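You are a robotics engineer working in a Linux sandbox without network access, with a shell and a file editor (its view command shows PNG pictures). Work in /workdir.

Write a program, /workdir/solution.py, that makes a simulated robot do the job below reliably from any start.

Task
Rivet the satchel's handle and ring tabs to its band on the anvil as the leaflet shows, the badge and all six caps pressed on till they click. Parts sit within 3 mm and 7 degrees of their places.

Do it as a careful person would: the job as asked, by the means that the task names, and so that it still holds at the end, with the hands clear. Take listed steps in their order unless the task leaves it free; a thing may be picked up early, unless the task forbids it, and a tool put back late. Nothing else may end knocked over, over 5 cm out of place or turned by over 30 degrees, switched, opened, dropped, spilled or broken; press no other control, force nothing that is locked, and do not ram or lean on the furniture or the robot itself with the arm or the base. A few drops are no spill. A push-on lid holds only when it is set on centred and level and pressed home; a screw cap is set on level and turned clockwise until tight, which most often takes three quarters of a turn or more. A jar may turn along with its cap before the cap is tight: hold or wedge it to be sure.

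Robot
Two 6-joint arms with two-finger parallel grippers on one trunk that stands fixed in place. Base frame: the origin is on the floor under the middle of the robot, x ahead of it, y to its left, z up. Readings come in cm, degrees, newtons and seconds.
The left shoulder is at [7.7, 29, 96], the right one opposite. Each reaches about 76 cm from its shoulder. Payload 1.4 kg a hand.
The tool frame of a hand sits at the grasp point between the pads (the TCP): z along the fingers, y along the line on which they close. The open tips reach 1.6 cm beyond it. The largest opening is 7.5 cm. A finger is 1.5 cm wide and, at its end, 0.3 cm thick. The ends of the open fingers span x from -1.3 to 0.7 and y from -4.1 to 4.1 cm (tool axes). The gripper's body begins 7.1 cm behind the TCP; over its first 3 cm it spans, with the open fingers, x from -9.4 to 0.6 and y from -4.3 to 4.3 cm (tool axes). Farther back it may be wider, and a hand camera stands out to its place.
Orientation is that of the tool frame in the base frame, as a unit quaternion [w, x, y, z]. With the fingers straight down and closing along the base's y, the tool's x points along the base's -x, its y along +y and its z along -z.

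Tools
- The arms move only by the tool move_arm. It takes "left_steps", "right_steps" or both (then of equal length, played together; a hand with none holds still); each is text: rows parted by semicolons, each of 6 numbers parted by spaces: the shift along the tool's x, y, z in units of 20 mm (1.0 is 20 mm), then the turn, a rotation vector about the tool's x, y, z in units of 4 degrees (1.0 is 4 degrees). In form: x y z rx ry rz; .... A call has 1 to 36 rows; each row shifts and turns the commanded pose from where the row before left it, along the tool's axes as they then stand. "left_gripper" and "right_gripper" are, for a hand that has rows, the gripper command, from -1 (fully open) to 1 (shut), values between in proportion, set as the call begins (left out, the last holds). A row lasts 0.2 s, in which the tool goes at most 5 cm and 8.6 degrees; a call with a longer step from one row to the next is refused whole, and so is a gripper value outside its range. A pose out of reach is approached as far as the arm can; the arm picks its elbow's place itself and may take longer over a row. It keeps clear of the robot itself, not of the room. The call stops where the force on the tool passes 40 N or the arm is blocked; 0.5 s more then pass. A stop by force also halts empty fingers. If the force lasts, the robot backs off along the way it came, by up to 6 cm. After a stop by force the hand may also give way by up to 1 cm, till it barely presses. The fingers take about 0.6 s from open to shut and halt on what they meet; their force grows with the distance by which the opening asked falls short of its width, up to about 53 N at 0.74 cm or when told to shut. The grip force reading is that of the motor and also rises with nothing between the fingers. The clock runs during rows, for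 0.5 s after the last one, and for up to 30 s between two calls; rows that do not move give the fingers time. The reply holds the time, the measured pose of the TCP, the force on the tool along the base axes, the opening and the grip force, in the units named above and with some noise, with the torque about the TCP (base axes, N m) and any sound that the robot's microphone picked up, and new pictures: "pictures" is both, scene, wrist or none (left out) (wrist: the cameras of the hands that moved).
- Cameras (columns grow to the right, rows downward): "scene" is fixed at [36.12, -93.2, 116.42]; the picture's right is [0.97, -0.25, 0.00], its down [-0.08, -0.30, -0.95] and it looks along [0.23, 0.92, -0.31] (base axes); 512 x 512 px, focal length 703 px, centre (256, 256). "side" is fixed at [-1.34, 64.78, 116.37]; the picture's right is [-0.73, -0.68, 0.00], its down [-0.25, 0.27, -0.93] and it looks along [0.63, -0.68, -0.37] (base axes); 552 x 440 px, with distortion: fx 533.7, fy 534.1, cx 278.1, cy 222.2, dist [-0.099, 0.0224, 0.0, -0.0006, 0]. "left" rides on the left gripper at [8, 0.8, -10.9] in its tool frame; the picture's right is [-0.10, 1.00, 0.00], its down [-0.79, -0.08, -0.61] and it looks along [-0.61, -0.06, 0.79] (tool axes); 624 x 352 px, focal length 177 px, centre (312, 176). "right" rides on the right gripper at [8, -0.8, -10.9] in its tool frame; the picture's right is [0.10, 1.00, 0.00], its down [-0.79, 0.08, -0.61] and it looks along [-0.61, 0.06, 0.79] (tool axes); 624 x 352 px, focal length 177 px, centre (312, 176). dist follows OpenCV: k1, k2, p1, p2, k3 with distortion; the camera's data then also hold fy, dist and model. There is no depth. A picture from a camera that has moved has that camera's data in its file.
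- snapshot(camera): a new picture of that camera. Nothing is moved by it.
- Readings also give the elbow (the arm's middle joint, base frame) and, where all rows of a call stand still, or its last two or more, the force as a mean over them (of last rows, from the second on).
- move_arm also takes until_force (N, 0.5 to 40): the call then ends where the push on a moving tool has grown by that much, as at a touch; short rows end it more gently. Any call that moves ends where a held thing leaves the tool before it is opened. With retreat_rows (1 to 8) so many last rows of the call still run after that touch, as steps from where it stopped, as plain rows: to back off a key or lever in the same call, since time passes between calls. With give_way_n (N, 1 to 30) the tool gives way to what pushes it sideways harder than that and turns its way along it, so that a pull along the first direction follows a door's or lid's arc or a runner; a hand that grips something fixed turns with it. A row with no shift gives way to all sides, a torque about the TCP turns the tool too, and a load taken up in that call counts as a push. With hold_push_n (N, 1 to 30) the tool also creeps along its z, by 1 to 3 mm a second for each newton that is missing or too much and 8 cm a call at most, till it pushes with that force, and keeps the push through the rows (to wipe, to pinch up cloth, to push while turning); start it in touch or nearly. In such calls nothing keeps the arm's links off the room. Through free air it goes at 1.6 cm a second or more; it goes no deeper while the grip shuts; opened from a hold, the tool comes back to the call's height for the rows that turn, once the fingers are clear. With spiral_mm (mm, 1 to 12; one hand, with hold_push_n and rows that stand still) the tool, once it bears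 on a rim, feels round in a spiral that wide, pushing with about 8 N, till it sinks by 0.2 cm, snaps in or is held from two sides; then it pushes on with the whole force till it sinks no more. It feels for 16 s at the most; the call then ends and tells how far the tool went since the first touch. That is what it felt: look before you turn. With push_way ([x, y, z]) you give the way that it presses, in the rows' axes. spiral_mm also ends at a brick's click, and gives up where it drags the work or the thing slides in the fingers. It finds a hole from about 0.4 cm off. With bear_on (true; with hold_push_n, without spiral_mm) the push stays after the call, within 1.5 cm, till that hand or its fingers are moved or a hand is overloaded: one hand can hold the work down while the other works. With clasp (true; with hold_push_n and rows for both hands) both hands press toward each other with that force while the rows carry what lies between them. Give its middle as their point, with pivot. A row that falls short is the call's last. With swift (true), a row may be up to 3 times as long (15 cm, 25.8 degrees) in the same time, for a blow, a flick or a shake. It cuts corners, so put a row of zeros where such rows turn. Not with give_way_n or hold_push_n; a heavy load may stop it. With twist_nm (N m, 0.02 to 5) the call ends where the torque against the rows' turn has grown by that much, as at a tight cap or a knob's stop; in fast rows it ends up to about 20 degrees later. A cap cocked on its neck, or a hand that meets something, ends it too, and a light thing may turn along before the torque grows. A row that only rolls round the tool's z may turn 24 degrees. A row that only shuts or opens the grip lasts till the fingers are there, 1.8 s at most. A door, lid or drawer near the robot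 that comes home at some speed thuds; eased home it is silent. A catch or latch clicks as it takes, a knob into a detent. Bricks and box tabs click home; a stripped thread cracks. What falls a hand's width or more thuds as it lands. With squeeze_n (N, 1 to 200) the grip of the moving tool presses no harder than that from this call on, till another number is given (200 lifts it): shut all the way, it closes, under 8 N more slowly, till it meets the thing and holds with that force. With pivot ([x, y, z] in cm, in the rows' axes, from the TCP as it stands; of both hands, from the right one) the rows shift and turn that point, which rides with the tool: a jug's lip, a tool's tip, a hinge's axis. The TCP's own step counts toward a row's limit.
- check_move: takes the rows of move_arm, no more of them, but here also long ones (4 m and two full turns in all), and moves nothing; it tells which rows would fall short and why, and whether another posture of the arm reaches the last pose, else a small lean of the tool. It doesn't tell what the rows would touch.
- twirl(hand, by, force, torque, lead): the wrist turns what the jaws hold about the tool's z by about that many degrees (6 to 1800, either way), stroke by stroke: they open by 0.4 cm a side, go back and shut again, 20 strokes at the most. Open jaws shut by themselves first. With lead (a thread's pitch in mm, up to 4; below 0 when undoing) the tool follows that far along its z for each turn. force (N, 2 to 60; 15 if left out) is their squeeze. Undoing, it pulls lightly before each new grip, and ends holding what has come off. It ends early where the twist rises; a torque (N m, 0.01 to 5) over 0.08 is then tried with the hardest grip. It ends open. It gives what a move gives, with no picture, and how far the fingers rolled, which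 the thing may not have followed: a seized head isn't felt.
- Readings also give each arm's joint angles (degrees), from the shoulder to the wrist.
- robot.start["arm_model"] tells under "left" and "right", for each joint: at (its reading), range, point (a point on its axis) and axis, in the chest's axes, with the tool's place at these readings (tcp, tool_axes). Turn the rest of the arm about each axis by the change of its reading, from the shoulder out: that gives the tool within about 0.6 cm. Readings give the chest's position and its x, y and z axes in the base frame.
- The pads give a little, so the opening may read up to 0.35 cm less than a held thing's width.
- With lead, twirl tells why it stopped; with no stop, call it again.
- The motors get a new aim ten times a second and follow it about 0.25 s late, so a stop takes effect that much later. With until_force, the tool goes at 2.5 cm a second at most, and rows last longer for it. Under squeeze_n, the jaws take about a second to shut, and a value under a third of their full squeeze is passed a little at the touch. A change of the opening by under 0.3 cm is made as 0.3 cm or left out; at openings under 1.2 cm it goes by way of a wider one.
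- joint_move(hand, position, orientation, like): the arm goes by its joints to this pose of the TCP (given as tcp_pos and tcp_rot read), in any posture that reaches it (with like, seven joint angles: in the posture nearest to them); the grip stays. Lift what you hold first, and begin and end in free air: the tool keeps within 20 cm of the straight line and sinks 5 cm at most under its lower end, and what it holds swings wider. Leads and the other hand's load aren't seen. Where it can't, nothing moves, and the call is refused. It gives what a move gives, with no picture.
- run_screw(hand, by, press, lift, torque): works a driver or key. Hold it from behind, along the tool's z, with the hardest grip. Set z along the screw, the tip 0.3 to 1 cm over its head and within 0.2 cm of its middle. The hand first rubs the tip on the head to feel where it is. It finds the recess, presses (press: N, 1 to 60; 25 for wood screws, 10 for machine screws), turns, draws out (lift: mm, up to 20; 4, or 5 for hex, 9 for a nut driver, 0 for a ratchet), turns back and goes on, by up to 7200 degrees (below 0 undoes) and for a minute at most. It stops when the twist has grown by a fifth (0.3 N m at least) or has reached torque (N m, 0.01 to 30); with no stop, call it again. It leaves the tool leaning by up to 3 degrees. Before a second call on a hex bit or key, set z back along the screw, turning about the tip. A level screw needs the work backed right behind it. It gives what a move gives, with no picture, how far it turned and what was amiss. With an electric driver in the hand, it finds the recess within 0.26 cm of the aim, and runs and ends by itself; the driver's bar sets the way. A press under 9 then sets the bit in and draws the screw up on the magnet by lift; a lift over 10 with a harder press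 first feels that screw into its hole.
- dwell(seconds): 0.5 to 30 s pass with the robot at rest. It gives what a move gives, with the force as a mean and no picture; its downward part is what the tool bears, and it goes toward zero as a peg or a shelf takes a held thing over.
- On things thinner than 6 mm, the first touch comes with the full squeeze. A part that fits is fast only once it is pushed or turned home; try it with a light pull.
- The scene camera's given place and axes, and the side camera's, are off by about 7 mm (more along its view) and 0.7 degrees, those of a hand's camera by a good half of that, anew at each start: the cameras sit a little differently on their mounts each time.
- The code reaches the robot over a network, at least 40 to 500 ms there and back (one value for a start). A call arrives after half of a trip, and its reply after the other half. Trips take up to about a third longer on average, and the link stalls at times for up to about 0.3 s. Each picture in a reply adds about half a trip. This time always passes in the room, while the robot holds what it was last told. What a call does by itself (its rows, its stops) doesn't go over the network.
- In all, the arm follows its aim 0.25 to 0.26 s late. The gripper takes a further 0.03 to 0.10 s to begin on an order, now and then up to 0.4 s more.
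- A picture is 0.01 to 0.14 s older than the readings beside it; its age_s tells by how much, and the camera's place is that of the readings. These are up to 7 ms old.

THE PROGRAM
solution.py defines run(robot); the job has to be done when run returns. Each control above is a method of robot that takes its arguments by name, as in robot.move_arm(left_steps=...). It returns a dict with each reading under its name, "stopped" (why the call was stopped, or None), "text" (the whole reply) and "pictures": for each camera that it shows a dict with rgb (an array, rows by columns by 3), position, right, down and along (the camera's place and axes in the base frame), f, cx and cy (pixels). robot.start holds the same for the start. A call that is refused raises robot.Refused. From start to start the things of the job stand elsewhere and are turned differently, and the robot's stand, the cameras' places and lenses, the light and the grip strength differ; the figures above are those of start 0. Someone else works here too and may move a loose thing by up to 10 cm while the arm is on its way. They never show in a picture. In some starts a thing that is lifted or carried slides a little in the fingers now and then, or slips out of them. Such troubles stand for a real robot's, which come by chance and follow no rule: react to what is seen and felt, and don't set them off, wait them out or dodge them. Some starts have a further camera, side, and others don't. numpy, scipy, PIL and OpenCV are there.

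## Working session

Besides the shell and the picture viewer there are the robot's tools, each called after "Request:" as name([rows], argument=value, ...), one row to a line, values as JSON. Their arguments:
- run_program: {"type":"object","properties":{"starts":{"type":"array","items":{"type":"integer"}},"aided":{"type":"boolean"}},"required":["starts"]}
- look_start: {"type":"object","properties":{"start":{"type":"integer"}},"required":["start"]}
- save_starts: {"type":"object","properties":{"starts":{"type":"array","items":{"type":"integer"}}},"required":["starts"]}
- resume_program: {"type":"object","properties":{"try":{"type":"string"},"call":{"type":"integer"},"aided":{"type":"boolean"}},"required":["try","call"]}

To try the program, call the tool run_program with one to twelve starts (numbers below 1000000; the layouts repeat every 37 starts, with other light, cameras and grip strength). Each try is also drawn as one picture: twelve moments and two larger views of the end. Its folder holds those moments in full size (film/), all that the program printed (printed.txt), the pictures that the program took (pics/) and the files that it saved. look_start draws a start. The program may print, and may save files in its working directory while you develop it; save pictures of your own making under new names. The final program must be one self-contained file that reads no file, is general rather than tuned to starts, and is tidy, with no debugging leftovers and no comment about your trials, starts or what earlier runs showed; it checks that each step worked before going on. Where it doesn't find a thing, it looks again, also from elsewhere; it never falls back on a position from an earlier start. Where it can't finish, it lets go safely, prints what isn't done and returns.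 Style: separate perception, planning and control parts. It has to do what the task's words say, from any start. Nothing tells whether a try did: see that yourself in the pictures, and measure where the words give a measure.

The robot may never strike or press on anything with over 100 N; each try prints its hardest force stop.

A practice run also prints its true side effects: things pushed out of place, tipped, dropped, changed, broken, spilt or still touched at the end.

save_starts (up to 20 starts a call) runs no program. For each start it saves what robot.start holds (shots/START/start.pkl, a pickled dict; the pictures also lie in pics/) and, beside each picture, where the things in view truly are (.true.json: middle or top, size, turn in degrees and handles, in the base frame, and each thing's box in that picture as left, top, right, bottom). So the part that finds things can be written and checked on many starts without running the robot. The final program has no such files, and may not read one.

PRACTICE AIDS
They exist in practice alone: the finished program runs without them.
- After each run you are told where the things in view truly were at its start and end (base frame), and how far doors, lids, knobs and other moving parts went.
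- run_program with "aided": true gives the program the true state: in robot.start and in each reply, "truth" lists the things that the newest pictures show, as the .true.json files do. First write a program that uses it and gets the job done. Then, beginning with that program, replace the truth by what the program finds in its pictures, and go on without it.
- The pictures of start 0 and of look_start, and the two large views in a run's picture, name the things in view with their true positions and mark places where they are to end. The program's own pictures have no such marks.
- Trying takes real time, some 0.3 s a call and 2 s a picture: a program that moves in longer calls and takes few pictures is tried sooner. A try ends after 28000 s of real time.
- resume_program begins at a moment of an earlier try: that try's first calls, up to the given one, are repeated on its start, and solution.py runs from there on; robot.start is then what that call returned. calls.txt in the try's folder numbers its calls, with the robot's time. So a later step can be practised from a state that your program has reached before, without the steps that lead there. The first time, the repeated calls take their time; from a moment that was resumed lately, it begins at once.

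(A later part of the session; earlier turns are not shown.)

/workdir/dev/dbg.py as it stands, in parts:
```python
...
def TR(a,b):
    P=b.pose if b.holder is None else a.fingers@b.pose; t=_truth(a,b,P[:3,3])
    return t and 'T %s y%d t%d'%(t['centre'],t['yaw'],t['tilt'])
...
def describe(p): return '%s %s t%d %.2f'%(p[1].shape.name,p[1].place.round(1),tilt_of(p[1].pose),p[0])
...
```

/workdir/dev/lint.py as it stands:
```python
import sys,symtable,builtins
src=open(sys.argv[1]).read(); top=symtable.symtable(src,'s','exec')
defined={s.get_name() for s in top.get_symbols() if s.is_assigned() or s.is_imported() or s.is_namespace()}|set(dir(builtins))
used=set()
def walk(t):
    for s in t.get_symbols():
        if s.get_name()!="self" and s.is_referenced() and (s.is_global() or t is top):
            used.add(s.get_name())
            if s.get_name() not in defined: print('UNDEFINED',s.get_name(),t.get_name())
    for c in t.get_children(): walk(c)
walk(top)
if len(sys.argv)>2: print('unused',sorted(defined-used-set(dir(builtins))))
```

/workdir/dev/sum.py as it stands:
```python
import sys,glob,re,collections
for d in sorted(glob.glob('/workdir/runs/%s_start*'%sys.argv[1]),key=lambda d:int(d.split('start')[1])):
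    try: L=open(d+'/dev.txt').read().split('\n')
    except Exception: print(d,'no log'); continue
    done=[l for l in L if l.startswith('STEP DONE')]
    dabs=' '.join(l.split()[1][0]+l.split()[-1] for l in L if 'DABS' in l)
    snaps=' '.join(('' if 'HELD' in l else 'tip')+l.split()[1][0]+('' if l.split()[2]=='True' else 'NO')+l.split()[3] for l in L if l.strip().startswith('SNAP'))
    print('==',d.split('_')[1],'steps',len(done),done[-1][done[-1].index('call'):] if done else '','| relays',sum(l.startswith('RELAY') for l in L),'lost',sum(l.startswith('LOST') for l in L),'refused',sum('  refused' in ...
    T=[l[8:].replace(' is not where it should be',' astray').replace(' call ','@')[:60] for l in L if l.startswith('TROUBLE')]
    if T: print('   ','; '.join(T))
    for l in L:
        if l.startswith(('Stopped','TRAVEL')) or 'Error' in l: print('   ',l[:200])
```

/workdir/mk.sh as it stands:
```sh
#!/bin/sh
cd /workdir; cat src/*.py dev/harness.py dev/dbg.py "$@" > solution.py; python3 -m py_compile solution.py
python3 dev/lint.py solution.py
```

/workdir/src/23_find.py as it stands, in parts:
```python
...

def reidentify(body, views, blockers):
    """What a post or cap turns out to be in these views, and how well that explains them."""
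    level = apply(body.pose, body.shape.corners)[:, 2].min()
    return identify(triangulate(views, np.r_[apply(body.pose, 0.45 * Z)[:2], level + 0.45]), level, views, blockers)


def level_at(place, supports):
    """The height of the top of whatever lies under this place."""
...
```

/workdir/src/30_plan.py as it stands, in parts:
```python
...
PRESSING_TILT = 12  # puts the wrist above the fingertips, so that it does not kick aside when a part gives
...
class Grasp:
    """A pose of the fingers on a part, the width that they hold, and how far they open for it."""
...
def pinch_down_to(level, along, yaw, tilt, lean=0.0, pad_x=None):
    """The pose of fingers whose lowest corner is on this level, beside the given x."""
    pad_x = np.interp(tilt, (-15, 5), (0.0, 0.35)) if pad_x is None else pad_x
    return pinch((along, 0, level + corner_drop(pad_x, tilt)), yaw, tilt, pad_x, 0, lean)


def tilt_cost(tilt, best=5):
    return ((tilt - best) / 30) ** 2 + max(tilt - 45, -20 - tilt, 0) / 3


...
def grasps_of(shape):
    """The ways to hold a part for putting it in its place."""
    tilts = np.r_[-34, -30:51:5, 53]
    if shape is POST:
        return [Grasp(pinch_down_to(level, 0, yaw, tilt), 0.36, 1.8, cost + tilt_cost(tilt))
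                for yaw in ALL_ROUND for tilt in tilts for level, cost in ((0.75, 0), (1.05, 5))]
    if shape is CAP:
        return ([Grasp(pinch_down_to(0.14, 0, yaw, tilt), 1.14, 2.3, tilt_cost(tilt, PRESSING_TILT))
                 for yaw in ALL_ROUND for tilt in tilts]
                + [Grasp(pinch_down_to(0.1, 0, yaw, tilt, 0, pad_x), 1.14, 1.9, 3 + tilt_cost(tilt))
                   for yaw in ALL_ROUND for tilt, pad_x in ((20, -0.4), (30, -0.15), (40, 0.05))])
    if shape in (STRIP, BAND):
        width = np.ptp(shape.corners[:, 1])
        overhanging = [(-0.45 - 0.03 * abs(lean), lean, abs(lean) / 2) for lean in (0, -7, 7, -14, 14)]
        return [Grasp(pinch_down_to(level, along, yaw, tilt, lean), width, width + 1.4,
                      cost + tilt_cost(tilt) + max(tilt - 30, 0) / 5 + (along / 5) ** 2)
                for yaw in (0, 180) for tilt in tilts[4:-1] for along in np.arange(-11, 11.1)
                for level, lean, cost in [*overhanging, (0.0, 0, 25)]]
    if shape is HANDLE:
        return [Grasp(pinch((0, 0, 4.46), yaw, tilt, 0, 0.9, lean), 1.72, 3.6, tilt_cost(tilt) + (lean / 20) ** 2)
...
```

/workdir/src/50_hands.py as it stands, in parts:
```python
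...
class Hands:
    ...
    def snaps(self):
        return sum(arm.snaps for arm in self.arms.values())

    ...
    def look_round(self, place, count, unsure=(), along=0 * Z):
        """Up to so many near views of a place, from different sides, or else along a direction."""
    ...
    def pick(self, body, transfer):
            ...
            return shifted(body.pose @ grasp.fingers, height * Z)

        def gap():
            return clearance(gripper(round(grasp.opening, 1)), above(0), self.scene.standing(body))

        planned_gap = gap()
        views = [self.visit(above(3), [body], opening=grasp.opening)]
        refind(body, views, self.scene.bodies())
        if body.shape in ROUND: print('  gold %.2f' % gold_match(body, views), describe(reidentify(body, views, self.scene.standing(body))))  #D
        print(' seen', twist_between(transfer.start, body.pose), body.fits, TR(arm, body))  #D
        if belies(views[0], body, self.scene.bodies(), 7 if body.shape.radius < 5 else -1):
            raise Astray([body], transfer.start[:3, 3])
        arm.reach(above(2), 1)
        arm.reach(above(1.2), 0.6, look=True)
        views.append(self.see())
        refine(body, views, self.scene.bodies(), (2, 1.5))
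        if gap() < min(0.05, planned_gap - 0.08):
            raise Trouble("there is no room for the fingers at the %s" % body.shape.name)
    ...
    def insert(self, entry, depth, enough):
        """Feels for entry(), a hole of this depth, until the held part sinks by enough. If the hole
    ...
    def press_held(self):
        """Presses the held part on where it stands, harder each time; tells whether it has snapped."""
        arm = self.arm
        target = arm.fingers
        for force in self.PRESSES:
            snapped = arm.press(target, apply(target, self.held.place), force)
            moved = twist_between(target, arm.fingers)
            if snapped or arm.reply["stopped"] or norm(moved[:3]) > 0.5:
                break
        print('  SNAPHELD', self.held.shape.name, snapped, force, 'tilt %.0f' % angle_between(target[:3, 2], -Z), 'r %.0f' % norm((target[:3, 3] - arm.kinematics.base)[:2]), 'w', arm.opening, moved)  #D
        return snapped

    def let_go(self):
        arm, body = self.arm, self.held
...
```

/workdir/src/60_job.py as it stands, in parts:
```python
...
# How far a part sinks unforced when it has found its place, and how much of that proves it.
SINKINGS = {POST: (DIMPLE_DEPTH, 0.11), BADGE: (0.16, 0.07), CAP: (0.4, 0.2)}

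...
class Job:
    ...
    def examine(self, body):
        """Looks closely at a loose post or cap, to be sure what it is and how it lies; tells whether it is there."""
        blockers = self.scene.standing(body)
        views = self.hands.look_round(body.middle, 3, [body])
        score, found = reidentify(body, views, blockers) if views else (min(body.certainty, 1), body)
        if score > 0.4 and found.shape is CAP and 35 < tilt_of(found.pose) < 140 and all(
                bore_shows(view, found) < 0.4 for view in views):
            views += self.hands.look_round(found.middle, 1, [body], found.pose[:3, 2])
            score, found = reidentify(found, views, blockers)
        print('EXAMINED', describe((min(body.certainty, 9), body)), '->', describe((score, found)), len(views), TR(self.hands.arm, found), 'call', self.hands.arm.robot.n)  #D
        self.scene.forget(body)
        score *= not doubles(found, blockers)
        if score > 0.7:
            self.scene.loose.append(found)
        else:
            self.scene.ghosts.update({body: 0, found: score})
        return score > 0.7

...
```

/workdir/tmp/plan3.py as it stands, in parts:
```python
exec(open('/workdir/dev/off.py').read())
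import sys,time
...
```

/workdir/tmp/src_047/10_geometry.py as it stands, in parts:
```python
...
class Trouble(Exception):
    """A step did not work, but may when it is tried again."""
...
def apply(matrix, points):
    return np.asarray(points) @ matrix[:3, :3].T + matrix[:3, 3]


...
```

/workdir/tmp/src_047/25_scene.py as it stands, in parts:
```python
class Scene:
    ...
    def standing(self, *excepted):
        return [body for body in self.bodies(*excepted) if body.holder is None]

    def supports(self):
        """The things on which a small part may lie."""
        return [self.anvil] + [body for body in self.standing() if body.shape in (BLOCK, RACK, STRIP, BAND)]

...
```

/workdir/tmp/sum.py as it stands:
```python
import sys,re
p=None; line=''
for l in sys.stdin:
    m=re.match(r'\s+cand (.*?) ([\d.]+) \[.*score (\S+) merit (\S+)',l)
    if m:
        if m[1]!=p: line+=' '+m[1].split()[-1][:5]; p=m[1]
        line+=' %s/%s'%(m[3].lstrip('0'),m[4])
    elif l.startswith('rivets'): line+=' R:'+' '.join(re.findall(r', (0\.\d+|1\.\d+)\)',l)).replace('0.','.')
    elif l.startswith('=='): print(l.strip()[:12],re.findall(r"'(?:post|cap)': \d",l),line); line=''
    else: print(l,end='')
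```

```bash
cd /workdir && cp -r src tmp/src_048 && python3 - <<'E'
import sys; sys.path.insert(0,'/workdir/dev'); from sub import sub
sub('23','''def reidentify(body, views, blockers):
    """What a post or cap turns out to be in these views, and how well that explains them."""
    level = apply(body.pose, body.shape.corners)[:, 2].min()
''','''def reidentify(body, views, blockers, supports):
    """What a post or cap turns out to be in these views, and how well that explains them."""
    lowest, under = apply(body.pose, body.shape.corners)[:, 2].min(), level_at(body.middle, supports)
    level = under if -0.1 < lowest - under < 0.7 else lowest
''')
sub('60','''        blockers = self.scene.standing(body)
        views = self.hands.look_round(body.middle, 3, [body])
        score, found = reidentify(body, views, blockers) if views''','''        blockers, supports = self.scene.standing(body), self.scene.supports()
        views = self.hands.look_round(body.middle, 3, [body])
        score, found = reidentify(body, views, blockers, supports) if views''')
sub('60','reidentify(found, views, blockers)','reidentify(found, views, blockers, supports)')
sub('50',"describe(reidentify(body, views, self.scene.standing(body))))  #D","TR(arm, body))  #D")
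sub('60','CAP: (0.4, 0.2)}','CAP: (0.4, 0.25)}')
sub('50','''        """Presses the held part on where it stands, harder each time; tells whether it has snapped."""''','''        """Presses the held part on where it stands, harder each time, until it snaps."""''')
sub('50',''', moved)  #D
        return snapped
''',''', moved)  #D
        if not snapped:
            raise Trouble("the %s does not snap on" % self.held.shape.name)
''')
sub('30','''        return ([Grasp(pinch_down_to(0.14, 0, yaw, tilt), 1.14, 2.3, tilt_cost(tilt, PRESSING_TILT))
                 for yaw in ALL_ROUND for tilt in tilts]
                + [Grasp(pinch_down_to(0.1, 0, yaw, tilt, 0, pad_x), 1.14, 1.9, 3 + tilt_cost(tilt))
                   for yaw in ALL_ROUND for tilt, pad_x in ((20, -0.4), (30, -0.15), (40, 0.05))])
''','''        return ([Grasp(pinch_down_to(0.14, 0, yaw, tilt), 1.14, 2.3, tilt_cost(tilt, PRESSING_TILT))
                 for yaw in ALL_ROUND for tilt in tilts]
                + [Grasp(pinch_down_to(0.1, 0, yaw, tilt, 0, pad_x), 1.14, 1.9, 3 + tilt_cost(tilt))
                   for yaw in ALL_ROUND for tilt, pad_x in ((20, -0.4), (30, -0.15), (40, 0.05), (50, 0.35))])
''')
sub('30','np.interp(tilt, (-15, 5), (0.0, 0.35)) if','np.interp(tilt, (-15, 5, 35, 50), (0.0, 0.35, 0.35, 0.6)) if')
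E
grep -n "CAP" src/26_survey.py src/60_job.py; cat src/21_shapes.py | sed -n 1,200p
```

```text
src/26_survey.py:53:    missing = scene.missing(POST) + scene.missing(CAP)
src/26_survey.py:102:LEEWAY = {POST: (0.25, 0.3, 8.5), CAP: (0.25, 0.2, 14), BADGE: (0.16, 0.2, 12), TAB: (0.25, 0.3, 7),
src/26_survey.py:109:    tilt = {POST: 15, CAP: 10, BADGE: 10, TAB: 5}.get(body.shape, 3)
src/60_job.py:10:SINKINGS = {POST: (DIMPLE_DEPTH, 0.11), BADGE: (0.16, 0.07), CAP: (0.4, 0.25)}
src/60_job.py:82:        if score > 0.4 and found.shape is CAP and 35 < tilt_of(found.pose) < 140 and all(
src/60_job.py:154:            body = next((body for body in self.scene.loose if body.shape in (TAB, CAP) and body not in passed), None)
src/60_job.py:202:            if slot.shape is CAP:


# A look names a channel, whether it is high (1), low (-1) or just different (0) inside an
# outline, and whether stitches run beside that.
Look = collections.namedtuple("Look", "channel sign stitched", defaults=[False])
LIGHT, DARK, GOLD, RED, ANY = Look("grey", 1), Look("grey", -1), Look("brass", 1), Look("red", 1), Look("rgb", 0)
BROWN, TAN = Look("grey", -1, True), Look("red", 1, True)


class Piece:
    """A convex piece of a shape; one with no look only hides things."""

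    def __init__(self, corners, look=None, solid=True):
        self.corners, self.look = np.array(corners, float), look
        self.planes = np.unique(ConvexHull(self.corners).equations.round(6), axis=0) if solid else None

    def crossed(self, origin, points, margin):
        """How far along each sight line (1 is at the point) it enters the piece; inf if never."""
        gap = -(self.planes[:, :3] @ origin + self.planes[:, 3] - margin)
        rate = (points - origin) @ self.planes[:, :3].T
        share = gap / np.where(abs(rate) < 1e-9, 1e-9, rate)
        enter = np.where(rate <= -1e-9, share, 0).max(1)
        return np.where(enter < np.where(rate > -1e-9, share, np.inf).min(1), enter, np.inf)


def prism(outline, *levels):
    return np.vstack([np.c_[outline, np.full(len(outline), level)] for level in levels])


def circle(radius, x=0.0, y=0.0, count=16):
    angles = np.arange(count) * 2 * np.pi / count
    return np.c_[np.cos(angles), np.sin(angles)] * radius + [x, y]


def rectangle(half_length, half_width, corner=0.0):
    signs = np.array([(1, 1), (-1, 1), (-1, -1), (1, -1)])
    centres = signs * [half_length - corner, half_width - corner]
    return np.vstack([circle(corner, *centre, count=16 if corner else 1) for centre in centres])


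def turned(*profile):
    """The corners of a round piece, from (radius, height) pairs."""
    return np.vstack([prism(circle(radius), level) for radius, level in profile])


def outer_frame(view, body):
    return view.fingers @ body.pose if body.holder is view.eye else body.pose


def hidden(view, points, blockers, margin=0.0):
    """Which of the points lie behind one of the bodies."""
    result, origin = np.zeros(len(points), bool), view.camera[:3, 3]
    for blocker in blockers:
        if blocker.holder in (None, view.eye):
            result |= blocker.shape.hides(outer_frame(view, blocker), origin, points, margin)
    return result


def outline_samples(view, body, blockers=(), spacing=2.0):
    """Yields each look with the visible points of its outlines, their pixels and outward normals."""
    placed = outer_frame(view, body)
    to_camera = inverse(view.camera) @ placed
    origin = inverse(to_camera)[:3, 3]
    margin = 1.0 / view.scale(placed[:3, 3])
    blockers = [blocker for blocker in blockers if blocker is not body]
    for piece in body.shape.pieces:
        corners = np.maximum(piece.corners, (-np.inf, -np.inf, body.sunk))
        seen = apply(to_camera, corners)
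        if piece.look is None or seen[:, 2].min() < 1.5:
            continue
        order = hull(view.pixels(seen))
        corners, seen = corners[order], seen[order]
        sides = np.roll(view.pixels(seen), -1, 0) - view.pixels(seen)
        lengths = np.maximum(norm(sides), 1e-6)
        count = int(np.clip(lengths.sum() / spacing, 10, 700))
        run = (np.arange(count) + 0.5) / count * lengths.sum()
        side = np.searchsorted(np.cumsum(lengths), run)
        after = (side + 1) % len(corners)
        share = 1 - (np.cumsum(lengths)[side] - run) / lengths[side]
        share = share * seen[side, 2] / (share * seen[side, 2] + (1 - share) * seen[after, 2])
        points = corners[side] + share[:, None] * (corners[after] - corners[side])
        normals = unit(sides[side])[:, ::-1] * [1, -1]
        pixels = view.pixels(apply(to_camera, points))
        keep = np.all([sample(view.clear, pixels + step * normals, cv2.INTER_NEAREST) for step in (-2, 2)], 0)
        if piece.look == GOLD and norm(placed[:3, 3] - view.fingers[:3, 3]) < 6:
            hand = Body(gripper(round(view.opening, 1), False), view.fingers)
            beside = (pixels + step * normals for step in (-0.5, 1.8))
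            depths = apply(to_camera, points)[:, 2:] + 0.3
            keep = ~np.any([hidden(view, view.camera[:3, 3] + view.rays(spots) * depths, [hand], 0.03)
                            for spots in beside], 0)
        for other in body.shape.solids:
            if other is not piece and keep.any():
                if other.look == piece.look and piece.planes is not None:
                    keep &= np.isinf(other.crossed(origin, points, 0.5 * margin))
                else:
                    keep &= other.crossed(origin, points, -0.02) > 0.995
        if keep.any():
            nearer = points + 0.4 * unit(origin - points)
            keep &= ~hidden(view, apply(placed, nearer), blockers, min(margin, 0.12))
        if keep.any():
            yield piece.look, points[keep], pixels[keep], normals[keep]


def contrast(look, inside, outside):
    """How strongly pairs of samples of a channel show an outline with this look."""
    return np.maximum(look.sign * (inside - outside), 0) if look.sign else norm(inside - outside) / np.sqrt(3)


def trace(view, body, reach=2.0, blockers=(), noise=0.6):
    """Finds the body's outlines within about reach pixels of where its pose puts them."""
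    steps = np.arange(-np.ceil(reach + 2.5), np.ceil(reach + 2.5) + 0.1, 0.5)
    found = [(np.zeros((0, 3)), np.zeros((0, 2)), np.zeros((0, 2)), np.zeros(0))]
    for look, points, pixels, normals in outline_samples(view, body, blockers):
        spots = pixels[:, None] + steps[:, None] * normals[:, None]
        sideways = normals[:, None, ::-1] * [0.7, -0.7]
        profile = sum(view.values(look.channel, spots + k * sideways, look.stitched) for k in (-1, 0, 1)) / 3
        change = contrast(look, profile[:, :-3], profile[:, 3:])
        offsets = (steps[:-3] + steps[3:]) / 2
        peak = np.argmax(change * np.exp(-0.5 * (offsets / reach) ** 2) * (abs(offsets) <= reach + 0.5), 1)
        near = abs(offsets - offsets[peak, None]) <= 1.6
        strength = np.max(change * near, 1) + 1e-6
        weight = np.maximum(change - 0.5 * strength[:, None], 0) * near + 1e-9
        shift = weight @ offsets / weight.sum(1)
        found.append((points, normals, pixels + shift[:, None] * normals,
                      np.where(strength > 0.04, noise * np.hypot(1, 0.08 / strength), np.inf)))
    return Sighting(view, body, *map(np.concatenate, zip(*found)))


def match_of(sightings):
    """The share of the outlines that was found where the body's pose puts them."""
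    return sum(sighting.hits().sum() for sighting in sightings) / max(sum(len(s.points) for s in sightings), 8)


def belies(view, body, blockers, enough):
    """Whether a view should show enough points of the body's outlines, and most are not there."""
    sighting = trace(view, body, 1.5, blockers)
    print('  belies', len(sighting.points), '%.2f' % match_of([sighting]))  #D
    return len(sighting.points) > enough and match_of([sighting]) < 0.4


def least_match(sightings, body):
    """As match_of, but of the outlines that fix the body along its x or its y, whichever do worse."""
    weights = np.vstack([(sighting.linearise()[2][:, :3] @ body.pose[:3, :2]) ** 2 for sighting in sightings])
    hits = np.concatenate([sighting.hits() for sighting in sightings])
    return np.min(hits @ weights / np.maximum(weights.sum(0), 1e-9))


def edge_points(corners, spacing=0.3):
    """Points along the edges of a convex piece."""
    solid = ConvexHull(corners)
    points = [corners[solid.vertices]]
    for face, (triangle, neighbours) in enumerate(zip(solid.simplices, solid.neighbors)):
        for opposite, other in enumerate(neighbours):
            if face < other and solid.equations[face, :3] @ solid.equations[other, :3] < 0.999:
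                start, end = corners[np.delete(triangle, opposite)]
                points.append(np.linspace(start, end, int(norm(end - start) / spacing) + 2)[1:-1])
    points = np.vstack(points)
    return points[np.unique((points / (0.7 * spacing)).round(), axis=0, return_index=True)[1]]


class Shape:
    """The convex pieces of a kind of thing, in its own frame."""

    def __init__(self, name, pieces):
        self.name, self.pieces = name, pieces
        self.solids = [piece for piece in pieces if piece.planes is not None]
        self.corners = np.vstack([piece.corners for piece in pieces])
        self.outermost = self.corners[ConvexHull(self.corners).vertices]
        self.middle = (self.corners.min(0) + self.corners.max(0)) / 2
        self.radius = norm(self.corners - self.middle).max()
        self.edges = np.vstack([edge_points(piece.corners) for piece in self.solids])

    def hides(self, placed, origin, points, margin):
        """Which of the points lie behind the shape at this pose, as seen from the origin."""
        start, ends = apply(inverse(placed), origin), apply(inverse(placed), points)
        if norm(np.cross(unit(ends - start), self.middle - start)).min() > self.radius + margin:
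            return np.zeros(len(points), bool)
        return np.any([piece.crossed(start, ends, margin) < 1 for piece in self.solids], 0)

    def distance(self, points):
        """Roughly how far the nearest of the points is from the shape; below zero inside it."""
        points = points[np.all((points > self.corners.min(0) - 1.5) & (points < self.corners.max(0) + 1.5), 1)]
        return min((points @ piece.planes[:, :3].T + piece.planes[:, 3]).max(1).min(initial=1.5)
                   for piece in self.solids)


def holes(places, radius, level, look):
    return [Piece(prism(circle(radius, x), level), look, solid=False) for x in places]


def tube(path, radii, look):
    """A bent tube along a path in the x-z plane."""
    normals = unit(np.gradient(path, axis=0, edge_order=2)) @ [[0, 0, 1], [-1, 0, 0]]
    rings = [(x, 0, z) + circle(radius, count=12) @ [Y, normal]
             for (x, z), normal, radius in zip(path, normals, radii)]
    return [Piece(np.vstack(pair), look) for pair in zip(rings, rings[1:])]
```

```bash
cd /workdir && grep -B4 "^LOST" runs/04*/dev.txt | cut -c1-190 | tail -90
```

```text
runs/040_start2/dev.txt- shut w 2.76 of 2.78 []
runs/040_start2/dev.txt-  in hand [0.92, 0.92, 0.92, 0.84] [ 0.    0.    0.03 -0.01  0.34  0.03] w 2.76 T-est [ 1.05 -0.02 -0.  ] t0/0
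runs/040_start2/dev.txt-TRAVEL ['stopped in row 8 (left hand): the held thing left the tool; the commanded pose is now the measured one']
runs/040_start2/dev.txt-TROUBLE the left arm was stopped on its way call 271
runs/040_start2/dev.txt:LOST strip 0.0 [51.67 26.44 85.53] [] T [52.3, 30.2, 76.3] y-21 t5
--
runs/040_start4/dev.txt-   dab [ 0.05  0.28 -0.7 ] [1.1 0.6 1. ] j [ 0.21  1.83 -1.83  0.64 -0.13 -0.02]
runs/040_start4/dev.txt-  DABS badge right 1
runs/040_start4/dev.txt-   press 20 [ 0.59 -0.16 -0.37] [ 1.2 -0.3  0.3] ['stopped in row 6 (right hand): the held thing left the tool; the commanded pose is now the measured one']
runs/040_start4/dev.txt-  SNAPHELD badge False 20 tilt 6 r 46 w 0.51 [ 0.59 -0.16 -0.37 -1.46 -0.82  0.18]
runs/040_start4/dev.txt:LOST badge 0.51 [46.88 -8.04 81.29] [] None
--
runs/045_start3/dev.txt-  in hand [ 0.07  0.03  0.01  0.1  -1.02  0.  ] w 1.12 T-est [ 1.03 -0.07  0.07] t0/1
runs/045_start3/dev.txt-  belies 13 1.00
runs/045_start3/dev.txt-TRAVEL ['stopped in row 31 (left hand): the held thing left the tool; the commanded pose is now the measured one']
runs/045_start3/dev.txt-TROUBLE the left arm was stopped on its way call 214
runs/045_start3/dev.txt:LOST cap 0.0 [38.32 15.51 81.4 ] [] T [39.6, 15.0, 74.5] y-179 t0
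--
runs/045_start6/dev.txt-  in hand [-0.04  0.05 -0.    0.06  0.02  0.03] w 3.94 T-est [ 0.26 -0.18 -0.02] t0/0
runs/045_start6/dev.txt-  belies 268 0.87
runs/045_start6/dev.txt-TRAVEL ['stopped in row 5 (left hand): the held thing left the tool; the commanded pose is now the measured one']
runs/045_start6/dev.txt-TROUBLE the left arm was stopped on its way call 394
runs/045_start6/dev.txt:LOST band 0.0 [40.8  35.72 85.49] [] T [39.5, 38.0, 76.2] y-12 t0
--
runs/045_start6/dev.txt-  in hand [0.07 0.14 0.02 0.07 0.46 0.  ] w 1.14 T-est [0.27 0.21 0.12] t0/0
runs/045_start6/dev.txt-  belies 15 0.87
runs/045_start6/dev.txt-TRAVEL ['stopped in row 5 (right hand): the held thing left the tool; the commanded pose is now the measured one']
runs/045_start6/dev.txt-TROUBLE the right arm was stopped on its way call 727
runs/045_start6/dev.txt:LOST cap 0.0 [56.3  -9.82 86.03] [] None
--
runs/045_start9/dev.txt-  in hand [-0.02 -0.11 -0.   -0.06  0.16  0.  ] w 1.13 T-est [ 0.51 -0.44  0.09] t0/0
runs/045_start9/dev.txt-  belies 12 1.00
runs/045_start9/dev.txt-TRAVEL ['stopped in row 6 (left hand): the held thing left the tool; the commanded pose is now the measured one']
runs/045_start9/dev.txt-TROUBLE the left arm was stopped on its way call 672
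runs/045_start9/dev.txt:LOST cap 0.0 [54.62 12.76 88.13] [] T [47.6, 16.5, 78.0] y-41 t0
--
runs/046_start42/dev.txt-    ends [ 0.03 -0.19  0.84 -0.04 -0.18  1.46]
runs/046_start42/dev.txt-TROUBLE the strip does not go over its posts call 357
runs/046_start42/dev.txt-TRAVEL ['stopped in row 14 (left hand): the held thing left the tool; the commanded pose is now the measured one']
runs/046_start42/dev.txt-TROUBLE the left arm was stopped on its way call 360
runs/046_start42/dev.txt:LOST strip 0.0 [55.52 27.3  80.77] [] T [61.9, 21.9, 76.1] y-56 t0
--
runs/046_start68/dev.txt-  in hand [-0.    0.05 -0.   -0.09 -0.46  0.  ] w 0.33 T-est [ 0.89 -0.27  0.02] t0/0
runs/046_start68/dev.txt-  belies 15 0.93
runs/046_start68/dev.txt-TRAVEL ['stopped in row 4 (left hand): the held thing left the tool; the commanded pose is now the measured one']
runs/046_start68/dev.txt-TROUBLE the left arm was stopped on its way call 249
runs/046_start68/dev.txt:LOST post 0.0 [45.67 14.2  85.98] [] T [46.6, 13.8, 74.8] y88 t0
--
runs/046_start68/dev.txt-  in hand [ 0.01 -0.08 -0.   -0.1  -0.36  0.  ] w 0.31 T-est [ 0.9  -0.29  0.03] t0/0
runs/046_start68/dev.txt-  belies 14 0.93
runs/046_start68/dev.txt-TRAVEL ['stopped in row 4 (left hand): the held thing left the tool; the commanded pose is now the measured one']
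runs/046_start68/dev.txt-TROUBLE the left arm was stopped on its way call 335
runs/046_start68/dev.txt:LOST post 0.0 [48.11 15.58 85.57] [] T [49.0, 15.4, 74.8] y62 t0
```

```bash
cd /workdir && python3 - <<'E'
import sys; sys.path.insert(0,'/workdir/dev'); from sub import sub
sub('50','''        if not snapped:
            raise Trouble("the %s does not snap on"''','''        if not snapped and arm.opening > 0.5 * self.width:
            raise Trouble("the %s does not snap on"''')
E
./mk.sh; python3 dev/sum.py 046; python3 dev/sum.py 047; python3 dev/sum.py 048
```

```text
== start37 steps 14 call 695 real 2892 | relays 4 lost 0 refused 0 | dabs p2 p3 p2 p1 p5 p1 s1 b4 b11 r1 r1 h9 c2 c1 c1 c1 c1 c1 | snaps tipb25 c25 c25 c25 c33 c25 c29
    there is no room for the fingers at the post@235
== start39 steps 4 call 521 real 1555 | relays 2 lost 0 refused 0 | dabs p2 p3 p15 p3 p3 p5 s9 b1 b14 | snaps 
    there is no room for the fingers at the post@269; the badge does not go into its place@583; the badge does not go into its place@658; a badge astray@715
        if s.n==LIMIT: raise RuntimeError('call limit')
    RuntimeError: call limit
== start42 steps 2 call 297 real 939 | relays 1 lost 1 refused 0 | dabs p2 p2 p7 p13 p10 p5 | snaps 
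    the strip does not go over its posts@357; the left arm was stopped on its way@360; a strip astray@361; the left arm was stopped on its way@391; the left arm was stopped on its way@394; a post astray@401; the left arm was stopped on its way@456; a post astray@463
    TRAVEL ['stopped in row 14 (left hand): the held thing left the tool; the commanded pose is now the measured one']
    TRAVEL ['stopped in row 21 (left hand): the force on the tool passed its limit at 43 N (the readings are from after the stop); the commanded pose is now the measured one']
    TRAVEL ['stopped in row 14 (left hand): the force on the tool passed its limit at 45 N (the readings are from after the stop); the commanded pose is now the measured one']
    TRAVEL ['stopped in row 18 (left hand): the force on the tool passed its limit at 40 N (the readings are from after the stop); the commanded pose is now the measured one']
    numpy._core._exceptions._ArrayMemoryError: Unable to allocate 5.12 GiB for an array with shape (37064, 37064) and data type float32
== start45 steps 13 call 715 real 2359 | relays 1 lost 0 refused 0 | dabs p2 p4 p1 p5 p3 p8 s5 b2 b1 r1 r1 h2 c1 c1 c1 c1 | snaps tipb20 c25 c20 c20 c20
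    the post does not go into its place@258; the post does not go into its place@364; no hand gets at a cap@715; no hand gets at a cap@716; no hand gets at a cap@717; no hand gets at a cap@718; no hand gets at a cap@719; no hand gets at a cap@720; no hand gets at a cap@721
    Stopped: no hand gets at a cap.
== start48 steps 3 call 388 real 1233 | relays 0 lost 0 refused 0 | dabs p2 p2 p5 p5 p8 p3 s7 b2 b20 b12 b1 | snaps 
    the badge does not go into its place@452; a badge astray@522; a badge astray@802; a badge astray@904; the badge does not go into its place@1010; a badge astray@1093
        if s.n==LIMIT: raise RuntimeError('call limit')
    RuntimeError: call limit
== start62 steps 3 call 476 real 1512 | relays 2 lost 0 refused 0 | dabs p2 p7 p17 p17 p18 p5 p2 s2 b3 b1 | snaps 
    the post does not go into its place@137; a badge astray@502; a badge astray@526; a badge astray@614; a badge astray@781; a badge astray@888; a badge astray@977; a badge astray@1085
        if s.n==LIMIT: raise RuntimeError('call limit')
    RuntimeError: call limit
== start65 steps 6 call 549 real 1987 | relays 3 lost 0 refused 0 | dabs p5 p2 p2 p5 p4 p26 s5 b4 b19 r1 r1 | snaps tipb25
    the handle does not go over its posts@596; the handle does not go over its posts@658; a handle astray@675
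        if s.n==LIMIT: raise RuntimeError('call limit')
    RuntimeError: call limit
    TRAVEL ['left hand out of reach, approached as far as the arm can: row 7 (row 7: joint 6 at its end (1 is at the shoulder); short by 1.3 cm and 3.0 degrees)']
== start68 steps 2 call 1053 real 3240 | relays 0 lost 2 refused 0 | dabs p31 p10 p5 p5 p4 | snaps 
    the left arm was stopped on its way@249; a post astray@250; the left arm was stopped on its way@335; a post astray@336; no post can be taken up@1046
    TRAVEL ['stopped in row 4 (left hand): the held thing left the tool; the commanded pose is now the measured one']
    TRAVEL ['stopped in row 4 (left hand): the held thing left the tool; the commanded pose is now the measured one']
        if s.n==LIMIT: raise RuntimeError('call limit')
    RuntimeError: call limit
    TRAVEL ['right hand out of reach, approached as far as the arm can: row 3 (row 3: the arm is stretched; short by 2.1 cm and 2.0 degrees)']
== start81 steps 15 call 763 real 2095 | relays 3 lost 0 refused 0 | dabs p1 p2 p5 p1 p25 p7 p2 s1 b1 b2 r1 r1 h2 c1 c1 c1 c5 c1 c1 | snaps tipb20 c33 c20 c25 c29 c25 c20
    there is no room for the fingers at the post@233; there is no room for the fingers at the post@247; a ring tab astray@561
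== start82 steps 4 call 608 real 1574 | relays 6 lost 0 refused 0 | dabs p4 p4 p2 p2 p4 p2 s7 b2 b1 r1 r1 r1 | snaps tipb20
    a ring tab astray@660; a ring tab astray@792; a ring tab astray@884; a ring tab astray@970; a ring tab astray@1077
        if s.n==LIMIT: raise RuntimeError('call limit')
    RuntimeError: call limit
== start86 steps 0  | relays 9 lost 0 refused 0 | dabs  | snaps 
    a cap astray@156; a cap astray@205; a cap astray@227; a cap astray@249; a cap astray@356; a cap astray@462; a cap astray@576
    Stopped: a cap is not where it should be.
== start99 steps 3 call 388 real 986 | relays 20 lost 0 refused 0 | dabs p5 p2 p5 p3 p2 p4 s5 p3 p10 p3 p2 p3 p1 | snaps 
    the strip does not go over the posts@351; a post astray@434; a post astray@541; a post astray@660; no post can be taken up@916; no post can be taken up@1043
        if s.n==LIMIT: raise RuntimeError('call limit')
    RuntimeError: call limit
== start51 steps 13 call 648 real 2207 | relays 1 lost 0 refused 0 | dabs p2 p3 p5 p3 p5 p3 s7 b1 b3 r1 r1 h2 c1 c1 c1 c2 c1 | snaps tipb29 c20 c20 c33 c29 c25
    there is no room for the fingers at the post@312; a cap astray@657; no hand gets at a cap@673; no hand gets at a cap@674; no hand gets at a cap@675; no hand gets at a cap@676; no hand gets at a cap@677; no hand gets at a cap@678
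    Stopped: no hand gets at a cap.
== start54 steps 13 call 774 real 2670 | relays 1 lost 0 refused 0 | dabs p2 p2 p10 p8 p3 p5 s7 b1 b2 r1 r2 h9 c1 c1 c1 c1 c1 c2 | snaps tipb20 c25 c20 c20 c33 c20 c20
== start55 steps 13 call 693 real 3021 | relays 0 lost 0 refused 0 | dabs p28 p7 p3 p2 p8 p3 s4 b4 b1 r1 r1 h1 c1 c1 c19 c1 c1 c1 | snaps tipb33 c20 c20 c29 c29 c25 c29
    the badge does not go into its place@407
== start56 steps 13 call 646 real 2797 | relays 1 lost 0 refused 0 | dabs p1 p10 p2 p1 p2 p3 s1 b2 b2 r1 r1 h14 c1 c3 c1 c2 c2 c10 | snaps tipb20 c29 c29 c20 c20 c29 c29
== start57 steps 13 call 632 real 2343 | relays 0 lost 0 refused 0 | dabs p2 p10 p4 p2 p2 p2 s4 b7 b2 r1 r1 h1 c1 c1 c1 c1 c5 c8 | snaps tipb20 c20 c20 c20 c29 c29 c20
    the handle has turned between the fingers@441
== start59 steps 14 call 984 real 3655 | relays 5 lost 0 refused 0 | dabs p2 p2 p4 p5 p2 p8 s6 p3 s9 b6 b2 r1 r1 h1 c10 c1 c1 c1 c3 c26 c18 | snaps tipb25 c20 cNO33 tipcNO39 tipcNO29 c20 c33 c20 cNO39
    the strip does not go over the posts@356; a post astray@371; a cap astray@806; the cap does not go into its place@880
        if s.n==LIMIT: raise RuntimeError('call limit')
    RuntimeError: call limit
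```

Request:
run_program(starts=[76,79,119,85,123,136], aided=true)

```text
start 76: the program ran to its end; ended at 1811 s after 610 calls; force stops 0; side effects: none; picture: runs/049_start76/film.png
truly, at the start (base frame, cm): stiffening strip middle [52.0, 33.8, 76.1], turned -11.0 degrees; leather band middle [50.8, 27.2, 76.2], turned -11.0 degrees; rivet post middle [28.2, -23.4, 74.8], turned 49.0 degrees; rivet post middle [39.4, 8.6, 74.8], turned 150.0 degrees; rivet post middle [57.7, -5.7, 74.8], turned -100.0 degrees; rivet post middle [36.3, -7.2, 74.4], turned -166.0 degrees; rivet post middle [37.1, 11.9, 74.8], turned 11.0 degrees; rivet post middle [56.4, -12.5, 74.8], turned -6.0 degrees; leather handle middle [59.9, 9.1, 76.7], turned 99.0 degrees; ring tab middle [44.4, 45.1, 75.5], turned 173.0 degrees; ring tab middle [30.3, 1.9, 75.5], turned -156.0 degrees; rivet cap middle [63.5, -15.2, 74.5], turned 33.0 degrees; rivet cap middle [39.4, 15.5, 74.5], turned 86.0 degrees; rivet cap middle [39.4, -3.7, 74.5], turned -141.0 degrees; rivet cap middle [29.1, -18.8, 74.5], turned -139.0 degrees; rivet cap middle [53.2, 15.8, 74.5], turned 25.0 degrees
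truly, at the end (base frame, cm): stiffening strip middle [47.5, 9.0, 76.7], turned -90.0 degrees; leather band middle [47.5, 9.0, 76.9], turned -90.0 degrees; rivet post middle [47.5, 18.5, 77.2], turned -124.0 degrees; rivet post middle [47.5, 1.5, 77.2], turned -147.0 degrees; rivet post middle [47.5, 21.1, 77.2], turned 102.0 degrees; leather handle middle [47.5, 8.9, 79.7], turned 90.0 degrees; ring tab middle [47.4, 21.7, 78.6], turned 90.0 degrees; ring tab middle [47.3, -3.6, 78.6], turned -93.0 degrees; rivet cap middle [47.5, -0.7, 78.0], turned 61.0 degrees; rivet cap middle [47.5, 18.5, 78.0], turned 160.0 degrees; rivet cap middle [47.5, 21.1, 78.0], turned -102.0 degrees; rivet cap middle [47.5, 1.5, 78.0], turned -108.0 degrees; rivet cap middle [47.5, 16.4, 78.0], turned 26.0 degrees; rivet cap middle [47.4, -3.1, 78.0], turned -136.0 degrees; oval badge middle [47.5, 9.0, 77.2], turned -88.0 degrees; thumb nut middle [38.5, 51.0, 75.1], turned -90.0 degrees

start 79: the program crashed; ended at 4075 s after 1099 calls; force stops 0; side effects: none; picture: runs/049_start79/film.png
truly, at the start (base frame, cm): stiffening strip middle [59.6, 30.1, 76.1], turned -20.0 degrees; leather band middle [57.4, 23.8, 76.2], turned -20.0 degrees; rivet post middle [45.5, -27.7, 74.8], turned 73.0 degrees; rivet post middle [47.8, -9.4, 74.8], turned -14.0 degrees; rivet post middle [56.7, -28.1, 74.8], turned 173.0 degrees; rivet post middle [37.7, 8.2, 74.8], turned -122.0 degrees; rivet post middle [39.7, -21.3, 74.8], turned -47.0 degrees; rivet post middle [47.6, 5.7, 74.8], turned 75.0 degrees; leather handle middle [71.3, 4.9, 76.7], turned 102.0 degrees; ring tab middle [43.1, 7.3, 75.5], turned 167.0 degrees; ring tab middle [63.1, 0.4,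 75.5], turned 175.0 degrees; rivet cap middle [40.7, -2.9, 74.5], turned -161.0 degrees; rivet cap middle [41.2, -9.6, 74.5], turned -24.0 degrees; rivet cap middle [65.2, -5.9, 74.5], turned -150.0 degrees; rivet cap middle [67.7, -19.9, 74.5], turned -91.0 degrees; rivet cap middle [50.5, -6.4, 74.5], turned 154.0 degrees
truly, at the end (base frame, cm): stiffening strip middle [57.4, 3.8, 76.7], turned -90.0 degrees; leather band middle [57.4, 3.9, 76.9], turned -90.0 degrees; rivet post middle [57.4, 11.4, 77.2], turned 34.0 degrees; rivet post middle [57.4, 13.5, 77.2], turned 168.0 degrees; rivet post middle [57.4, -8.2, 77.2], turned 56.0 degrees; rivet post middle [57.4, 16.0, 77.2], turned 169.0 degrees; leather handle middle [71.3, 4.9, 76.7], turned 102.0 degrees; ring tab middle [43.1, 7.3, 75.5], turned 167.0 degrees; ring tab middle [63.1, 0.4, 75.5], turned 175.0 degrees; rivet cap middle [40.7, -2.9, 74.5], turned -161.0 degrees; rivet cap middle [41.2, -9.6, 74.5], turned -24.0 degrees; rivet cap middle [65.2, -5.9, 74.5], turned -150.0 degrees; rivet cap middle [67.7, -19.9, 74.5], turned -91.0 degrees; rivet cap middle [50.5, -6.4, 74.5], turned 154.0 degrees; rivet cap middle [38.7, 4.7, 74.5], turned 82.0 degrees; oval badge middle [45.3, -1.2, 74.7], turned -115.0 degrees
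Traceback (most recent call last):
  File "solution.py", line 2655, in run
    job.leave()
    ~~~~~~~~~^^
  File "solution.py", line 2643, in leave
    return self.hands.park()
           ~~~~~~~~~~~~~~~^^
  File "solution.py", line 2007, in park
    self.go(station(self.arm.eye, *PARKED))
    ~~~~~~~^^^^^^^^^^^^^^^^^^^^^^^^^^^^^^^^
  File "solution.py", line 2004, in go
    self.arm.travel(target, *self.headroom(), **options)
    ~~~~~~~~~~~~~~~^^^^^^^^^^^^^^^^^^^^^^^^^^^^^^^^^^^^^
  File "solution.py", line 1896, in travel
    if not self.play(self.route(self.aim, self.command(target), floor, corners), **options):
           ~~~~~~~~~^^^^^^^^^^^^^^^^^^^^^^^^^^^^^^^^^^^^^^^^^^^^^^^^^^^^^^^^^^^^^^^^^^^^^^^
  File "solution.py", line 1837, in play
    self.note(self.robot.move_arm(**options))
              ~~~~~~~~~~~~~~~~~~~^^^^^^^^^^^
  File "solution.py", line 2672, in call
    if s.n==LIMIT: raise RuntimeError('call limit')
                   ^^^^^^^^^^^^^^^^^^^^^^^^^^^^^^^^
RuntimeError: call limit

start 119: the program ran to its end; ended at 2718 s after 892 calls; force stops 0; side effects: none; picture: runs/049_start119/film.png
truly, at the start (base frame, cm): stiffening strip middle [41.2, 42.5, 76.1], turned 18.0 degrees; leather band middle [43.2, 36.2, 76.2], turned 18.0 degrees; rivet post middle [25.9, 22.7, 74.8], turned -76.0 degrees; rivet post middle [25.0, 18.3, 74.8], turned 177.0 degrees; rivet post middle [40.4, 3.0, 75.6], turned 4.0 degrees; rivet post middle [29.0, 2.8, 74.8], turned 132.0 degrees; rivet post middle [32.8, -17.8, 74.8], turned 112.0 degrees; rivet post middle [41.0, -1.5, 74.8], turned -51.0 degrees; leather handle middle [53.3, -1.9, 76.7], turned -74.0 degrees; ring tab middle [31.8, 18.2, 75.5], turned -43.0 degrees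; ring tab middle [31.7, 26.0, 75.5], turned 101.0 degrees; rivet cap middle [53.5, -15.4, 74.5], turned -5.0 degrees; rivet cap middle [45.3, 20.4, 75.3], turned -103.0 degrees; rivet cap middle [47.2, 5.7, 74.5], turned 103.0 degrees; rivet cap middle [54.4, 13.3, 74.5], turned 153.0 degrees; rivet cap middle [26.1, 9.0, 74.5], turned -162.0 degrees
truly, at the end (base frame, cm): stiffening strip middle [42.4, 14.0, 76.7], turned -90.0 degrees; leather band middle [42.4, 14.0, 76.9], turned -90.0 degrees; rivet post middle [42.4, 4.5, 77.2], turned 11.0 degrees; rivet post middle [42.4, 21.6, 77.2], turned -103.0 degrees; rivet post middle [42.4, 6.5, 77.2], turned 34.0 degrees; rivet post middle [42.5, 26.1, 77.2], turned -137.0 degrees; rivet post middle [42.5, 1.9, 77.2], turned 46.0 degrees; rivet post middle [42.5, 23.7, 77.2], turned 34.0 degrees; leather handle middle [42.4, 14.1, 79.7], turned -90.0 degrees; ring tab middle [42.5, 1.4, 78.6], turned -91.0 degrees; ring tab middle [42.4, 26.7, 78.6], turned 90.0 degrees; rivet cap middle [42.4, 6.5, 78.0], turned 55.0 degrees; rivet cap middle [42.5, 23.7, 78.0], turned -13.0 degrees; rivet cap middle [42.5, 26.1, 78.0], turned -35.0 degrees; rivet cap middle [42.4, 21.6, 78.0], turned -117.0 degrees; rivet cap middle [42.5, 1.9, 78.0], turned -50.0 degrees

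start 85: the program ran to its end; ended at 3182 s after 1053 calls; force stops 0; side effects: none; picture: runs/049_start85/film.png
truly, at the start (base frame, cm): stiffening strip middle [41.9, 34.6, 76.1], turned 6.0 degrees; leather band middle [42.6, 27.9, 76.2], turned 6.0 degrees; rivet post middle [37.2, 6.3, 74.8], turned -105.0 degrees; rivet post middle [37.8, -9.7, 74.8], turned 56.0 degrees; rivet post middle [58.0, -25.5, 74.8], turned 53.0 degrees; rivet post middle [28.2, -24.8, 74.8], turned -166.0 degrees; rivet post middle [28.5, 3.4, 74.8], turned -18.0 degrees; rivet post middle [51.7, -11.3, 74.8], turned -171.0 degrees; leather handle middle [58.0, 0.2, 76.7], turned -90.0 degrees; ring tab middle [64.6, -5.6, 75.5], turned 126.0 degrees; ring tab middle [69.3, 8.3, 75.5], turned 149.0 degrees; rivet cap middle [34.8, 3.0, 74.5], turned 72.0 degrees; rivet cap middle [54.2, -22.9, 74.5], turned -163.0 degrees; rivet cap middle [31.7, -24.9, 74.5], turned -167.0 degrees; rivet cap middle [61.6, -0.4, 74.5], turned -15.0 degrees; rivet cap middle [33.1, -11.7, 74.5], turned 166.0 degrees
truly, at the end (base frame, cm): stiffening strip middle [47.5, 3.9, 76.7], turned -90.0 degrees; leather band middle [47.5, 4.0, 76.9], turned -90.0 degrees; rivet post middle [47.5, 16.1, 77.2], turned -13.0 degrees; rivet post middle [47.4, 11.5, 77.2], turned 135.0 degrees; rivet post middle [47.5, -5.6, 77.2], turned -45.0 degrees; rivet post middle [47.4, 13.6, 77.2], turned 77.0 degrees; rivet post middle [47.5, -3.5, 77.2], turned -14.0 degrees; leather handle middle [47.5, 4.0, 79.7], turned -90.0 degrees; ring tab middle [47.6, 16.6, 78.6], turned 90.0 degrees; ring tab middle [47.5, -8.8, 78.6], turned -73.0 degrees; rivet cap middle [47.4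, 13.6, 78.0], turned 142.0 degrees; rivet cap middle [47.5, -3.5, 78.0], turned -87.0 degrees; rivet cap middle [47.5, -5.6, 78.0], turned 120.0 degrees; rivet cap middle [47.4, -8.2, 78.0], turned -30.0 degrees; rivet cap middle [47.4, 11.5, 78.0], turned -58.0 degrees; rivet cap middle [47.5, 16.1, 78.0], turned -83.0 degrees

start 123: the program ran to its end; ended at 2936 s after 993 calls; force stops 0; side effects: none; picture: runs/049_start123/film.png
truly, at the start (base frame, cm): stiffening strip middle [49.3, 39.1, 76.1], turned -13.0 degrees; leather band middle [47.8, 32.5, 76.2], turned -13.0 degrees; rivet post middle [34.0, -0.6, 74.8], turned 38.0 degrees; rivet post middle [35.6, -6.3, 74.8], turned -28.0 degrees; rivet post middle [33.7, -21.6, 74.8], turned -119.0 degrees; leather handle middle [54.2, 12.5, 76.7], turned -97.0 degrees; ring tab middle [37.0, 13.4, 75.5], turned -92.0 degrees; ring tab middle [30.5, -15.1, 75.5], turned 151.0 degrees; rivet cap middle [40.3, 9.0, 74.5], turned 8.0 degrees; rivet cap middle [35.5, 2.9, 74.5], turned 50.0 degrees; rivet cap middle [55.6, -9.7, 74.5], turned 22.0 degrees; rivet cap middle [45.5, 3.1, 75.3], turned -31.0 degrees; rivet cap middle [40.5, -22.9, 74.5], turned 124.0 degrees; rivet cap middle [29.8, -8.6, 74.5], turned 63.0 degrees; oval badge middle [30.3, 7.7, 75.6], turned -93.0 degrees; badge rest middle [30.3, 7.7, 74.7], turned -93.0 degrees
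truly, at the end (base frame, cm): stiffening strip middle [47.6, 9.0, 76.7], turned -90.0 degrees; leather band middle [47.5, 8.9, 76.9], turned -90.0 degrees; leather handle middle [47.6, 8.9, 79.7], turned -90.0 degrees; ring tab middle [47.6, 21.6, 78.6], turned 89.0 degrees; ring tab middle [47.5, -3.7, 78.6], turned -92.0 degrees; rivet cap middle [47.6, 18.5, 78.0], turned 52.0 degrees; rivet cap middle [47.6, 21.1, 78.0], turned 112.0 degrees; rivet cap middle [47.6, -0.6, 78.0], turned 101.0 degrees; rivet cap middle [47.5, 1.4, 78.0], turned -16.0 degrees; rivet cap middle [47.5, -3.1, 78.0], turned -71.0 degrees; rivet cap middle [47.6, 16.4, 78.0], turned -76.0 degrees; oval badge middle [47.5, 8.9, 77.2], turned -90.0 degrees; thumb nut middle [38.5, 51.0, 75.1], turned -90.0 degrees; thumb nut middle [38.5, 57.0, 75.1], turned -90.0 degrees; strap rest middle [48.5, 35.6, 75.0], turned -103.0 degrees; bearing cover middle [38.5, 66.2, 74.7], turned -94.0 degrees

start 136: the program ran to its end; ended at 3766 s after 1117 calls; force stops 0; side effects: none; picture: runs/049_start136/film.png
truly, at the start (base frame, cm): stiffening strip middle [71.3, 25.0, 76.1], turned -44.0 degrees; leather band middle [66.7, 20.1, 76.2], turned -44.0 degrees; rivet post middle [51.2, 2.5, 74.8], turned -7.0 degrees; rivet post middle [64.8, -1.8, 74.8], turned 147.0 degrees; rivet post middle [55.3, -24.0, 74.8], turned 22.0 degrees; rivet post middle [71.3, -9.2, 74.8], turned 166.0 degrees; rivet post middle [44.6, -24.4, 74.8], turned 14.0 degrees; rivet post middle [48.9, -21.9, 74.8], turned -76.0 degrees; leather handle middle [43.5, 7.1, 76.7], turned 39.0 degrees; ring tab middle [55.7, 8.7, 75.5], turned -147.0 degrees; ring tab middle [64.2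, -8.9, 75.5], turned -98.0 degrees; rivet cap middle [54.0, -19.7, 74.5], turned -156.0 degrees; rivet cap middle [33.0, -3.7, 74.5], turned 102.0 degrees; rivet cap middle [50.4, -31.9, 74.5], turned 71.0 degrees; rivet cap middle [41.0, -6.8, 74.5], turned 109.0 degrees; rivet cap middle [57.3, -27.0, 74.5], turned -143.0 degrees
truly, at the end (base frame, cm): stiffening strip middle [57.7, -2.5, 76.7], turned -135.0 degrees; leather band middle [57.6, -2.4, 76.9], turned -135.0 degrees; rivet post middle [66.2, 6.2, 77.2], turned 58.0 degrees; rivet post middle [52.2, -7.8, 77.2], turned 180.0 degrees; rivet post middle [49.1, -11.0, 77.2], turned 60.0 degrees; rivet post middle [50.8, -9.3, 77.2], turned -146.0 degrees; rivet post middle [62.9, 2.8, 77.2], turned 87.0 degrees; rivet post middle [64.4, 4.2, 77.2], turned -91.0 degrees; leather handle middle [57.6, -2.5, 79.7], turned 45.0 degrees; ring tab middle [48.8, -11.4, 78.6], turned -135.0 degrees; ring tab middle [66.5, 6.6, 78.6], turned 48.0 degrees; rivet cap middle [54.0, -19.7, 74.5], turned -156.0 degrees; rivet cap middle [33.0, -3.8, 74.5], turned 102.0 degrees; rivet cap middle [50.4, -31.9, 74.5], turned 71.0 degrees; rivet cap middle [66.2, 6.2, 78.0], turned 139.0 degrees; rivet cap middle [57.3, -27.0, 74.5], turned -143.0 degrees
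```

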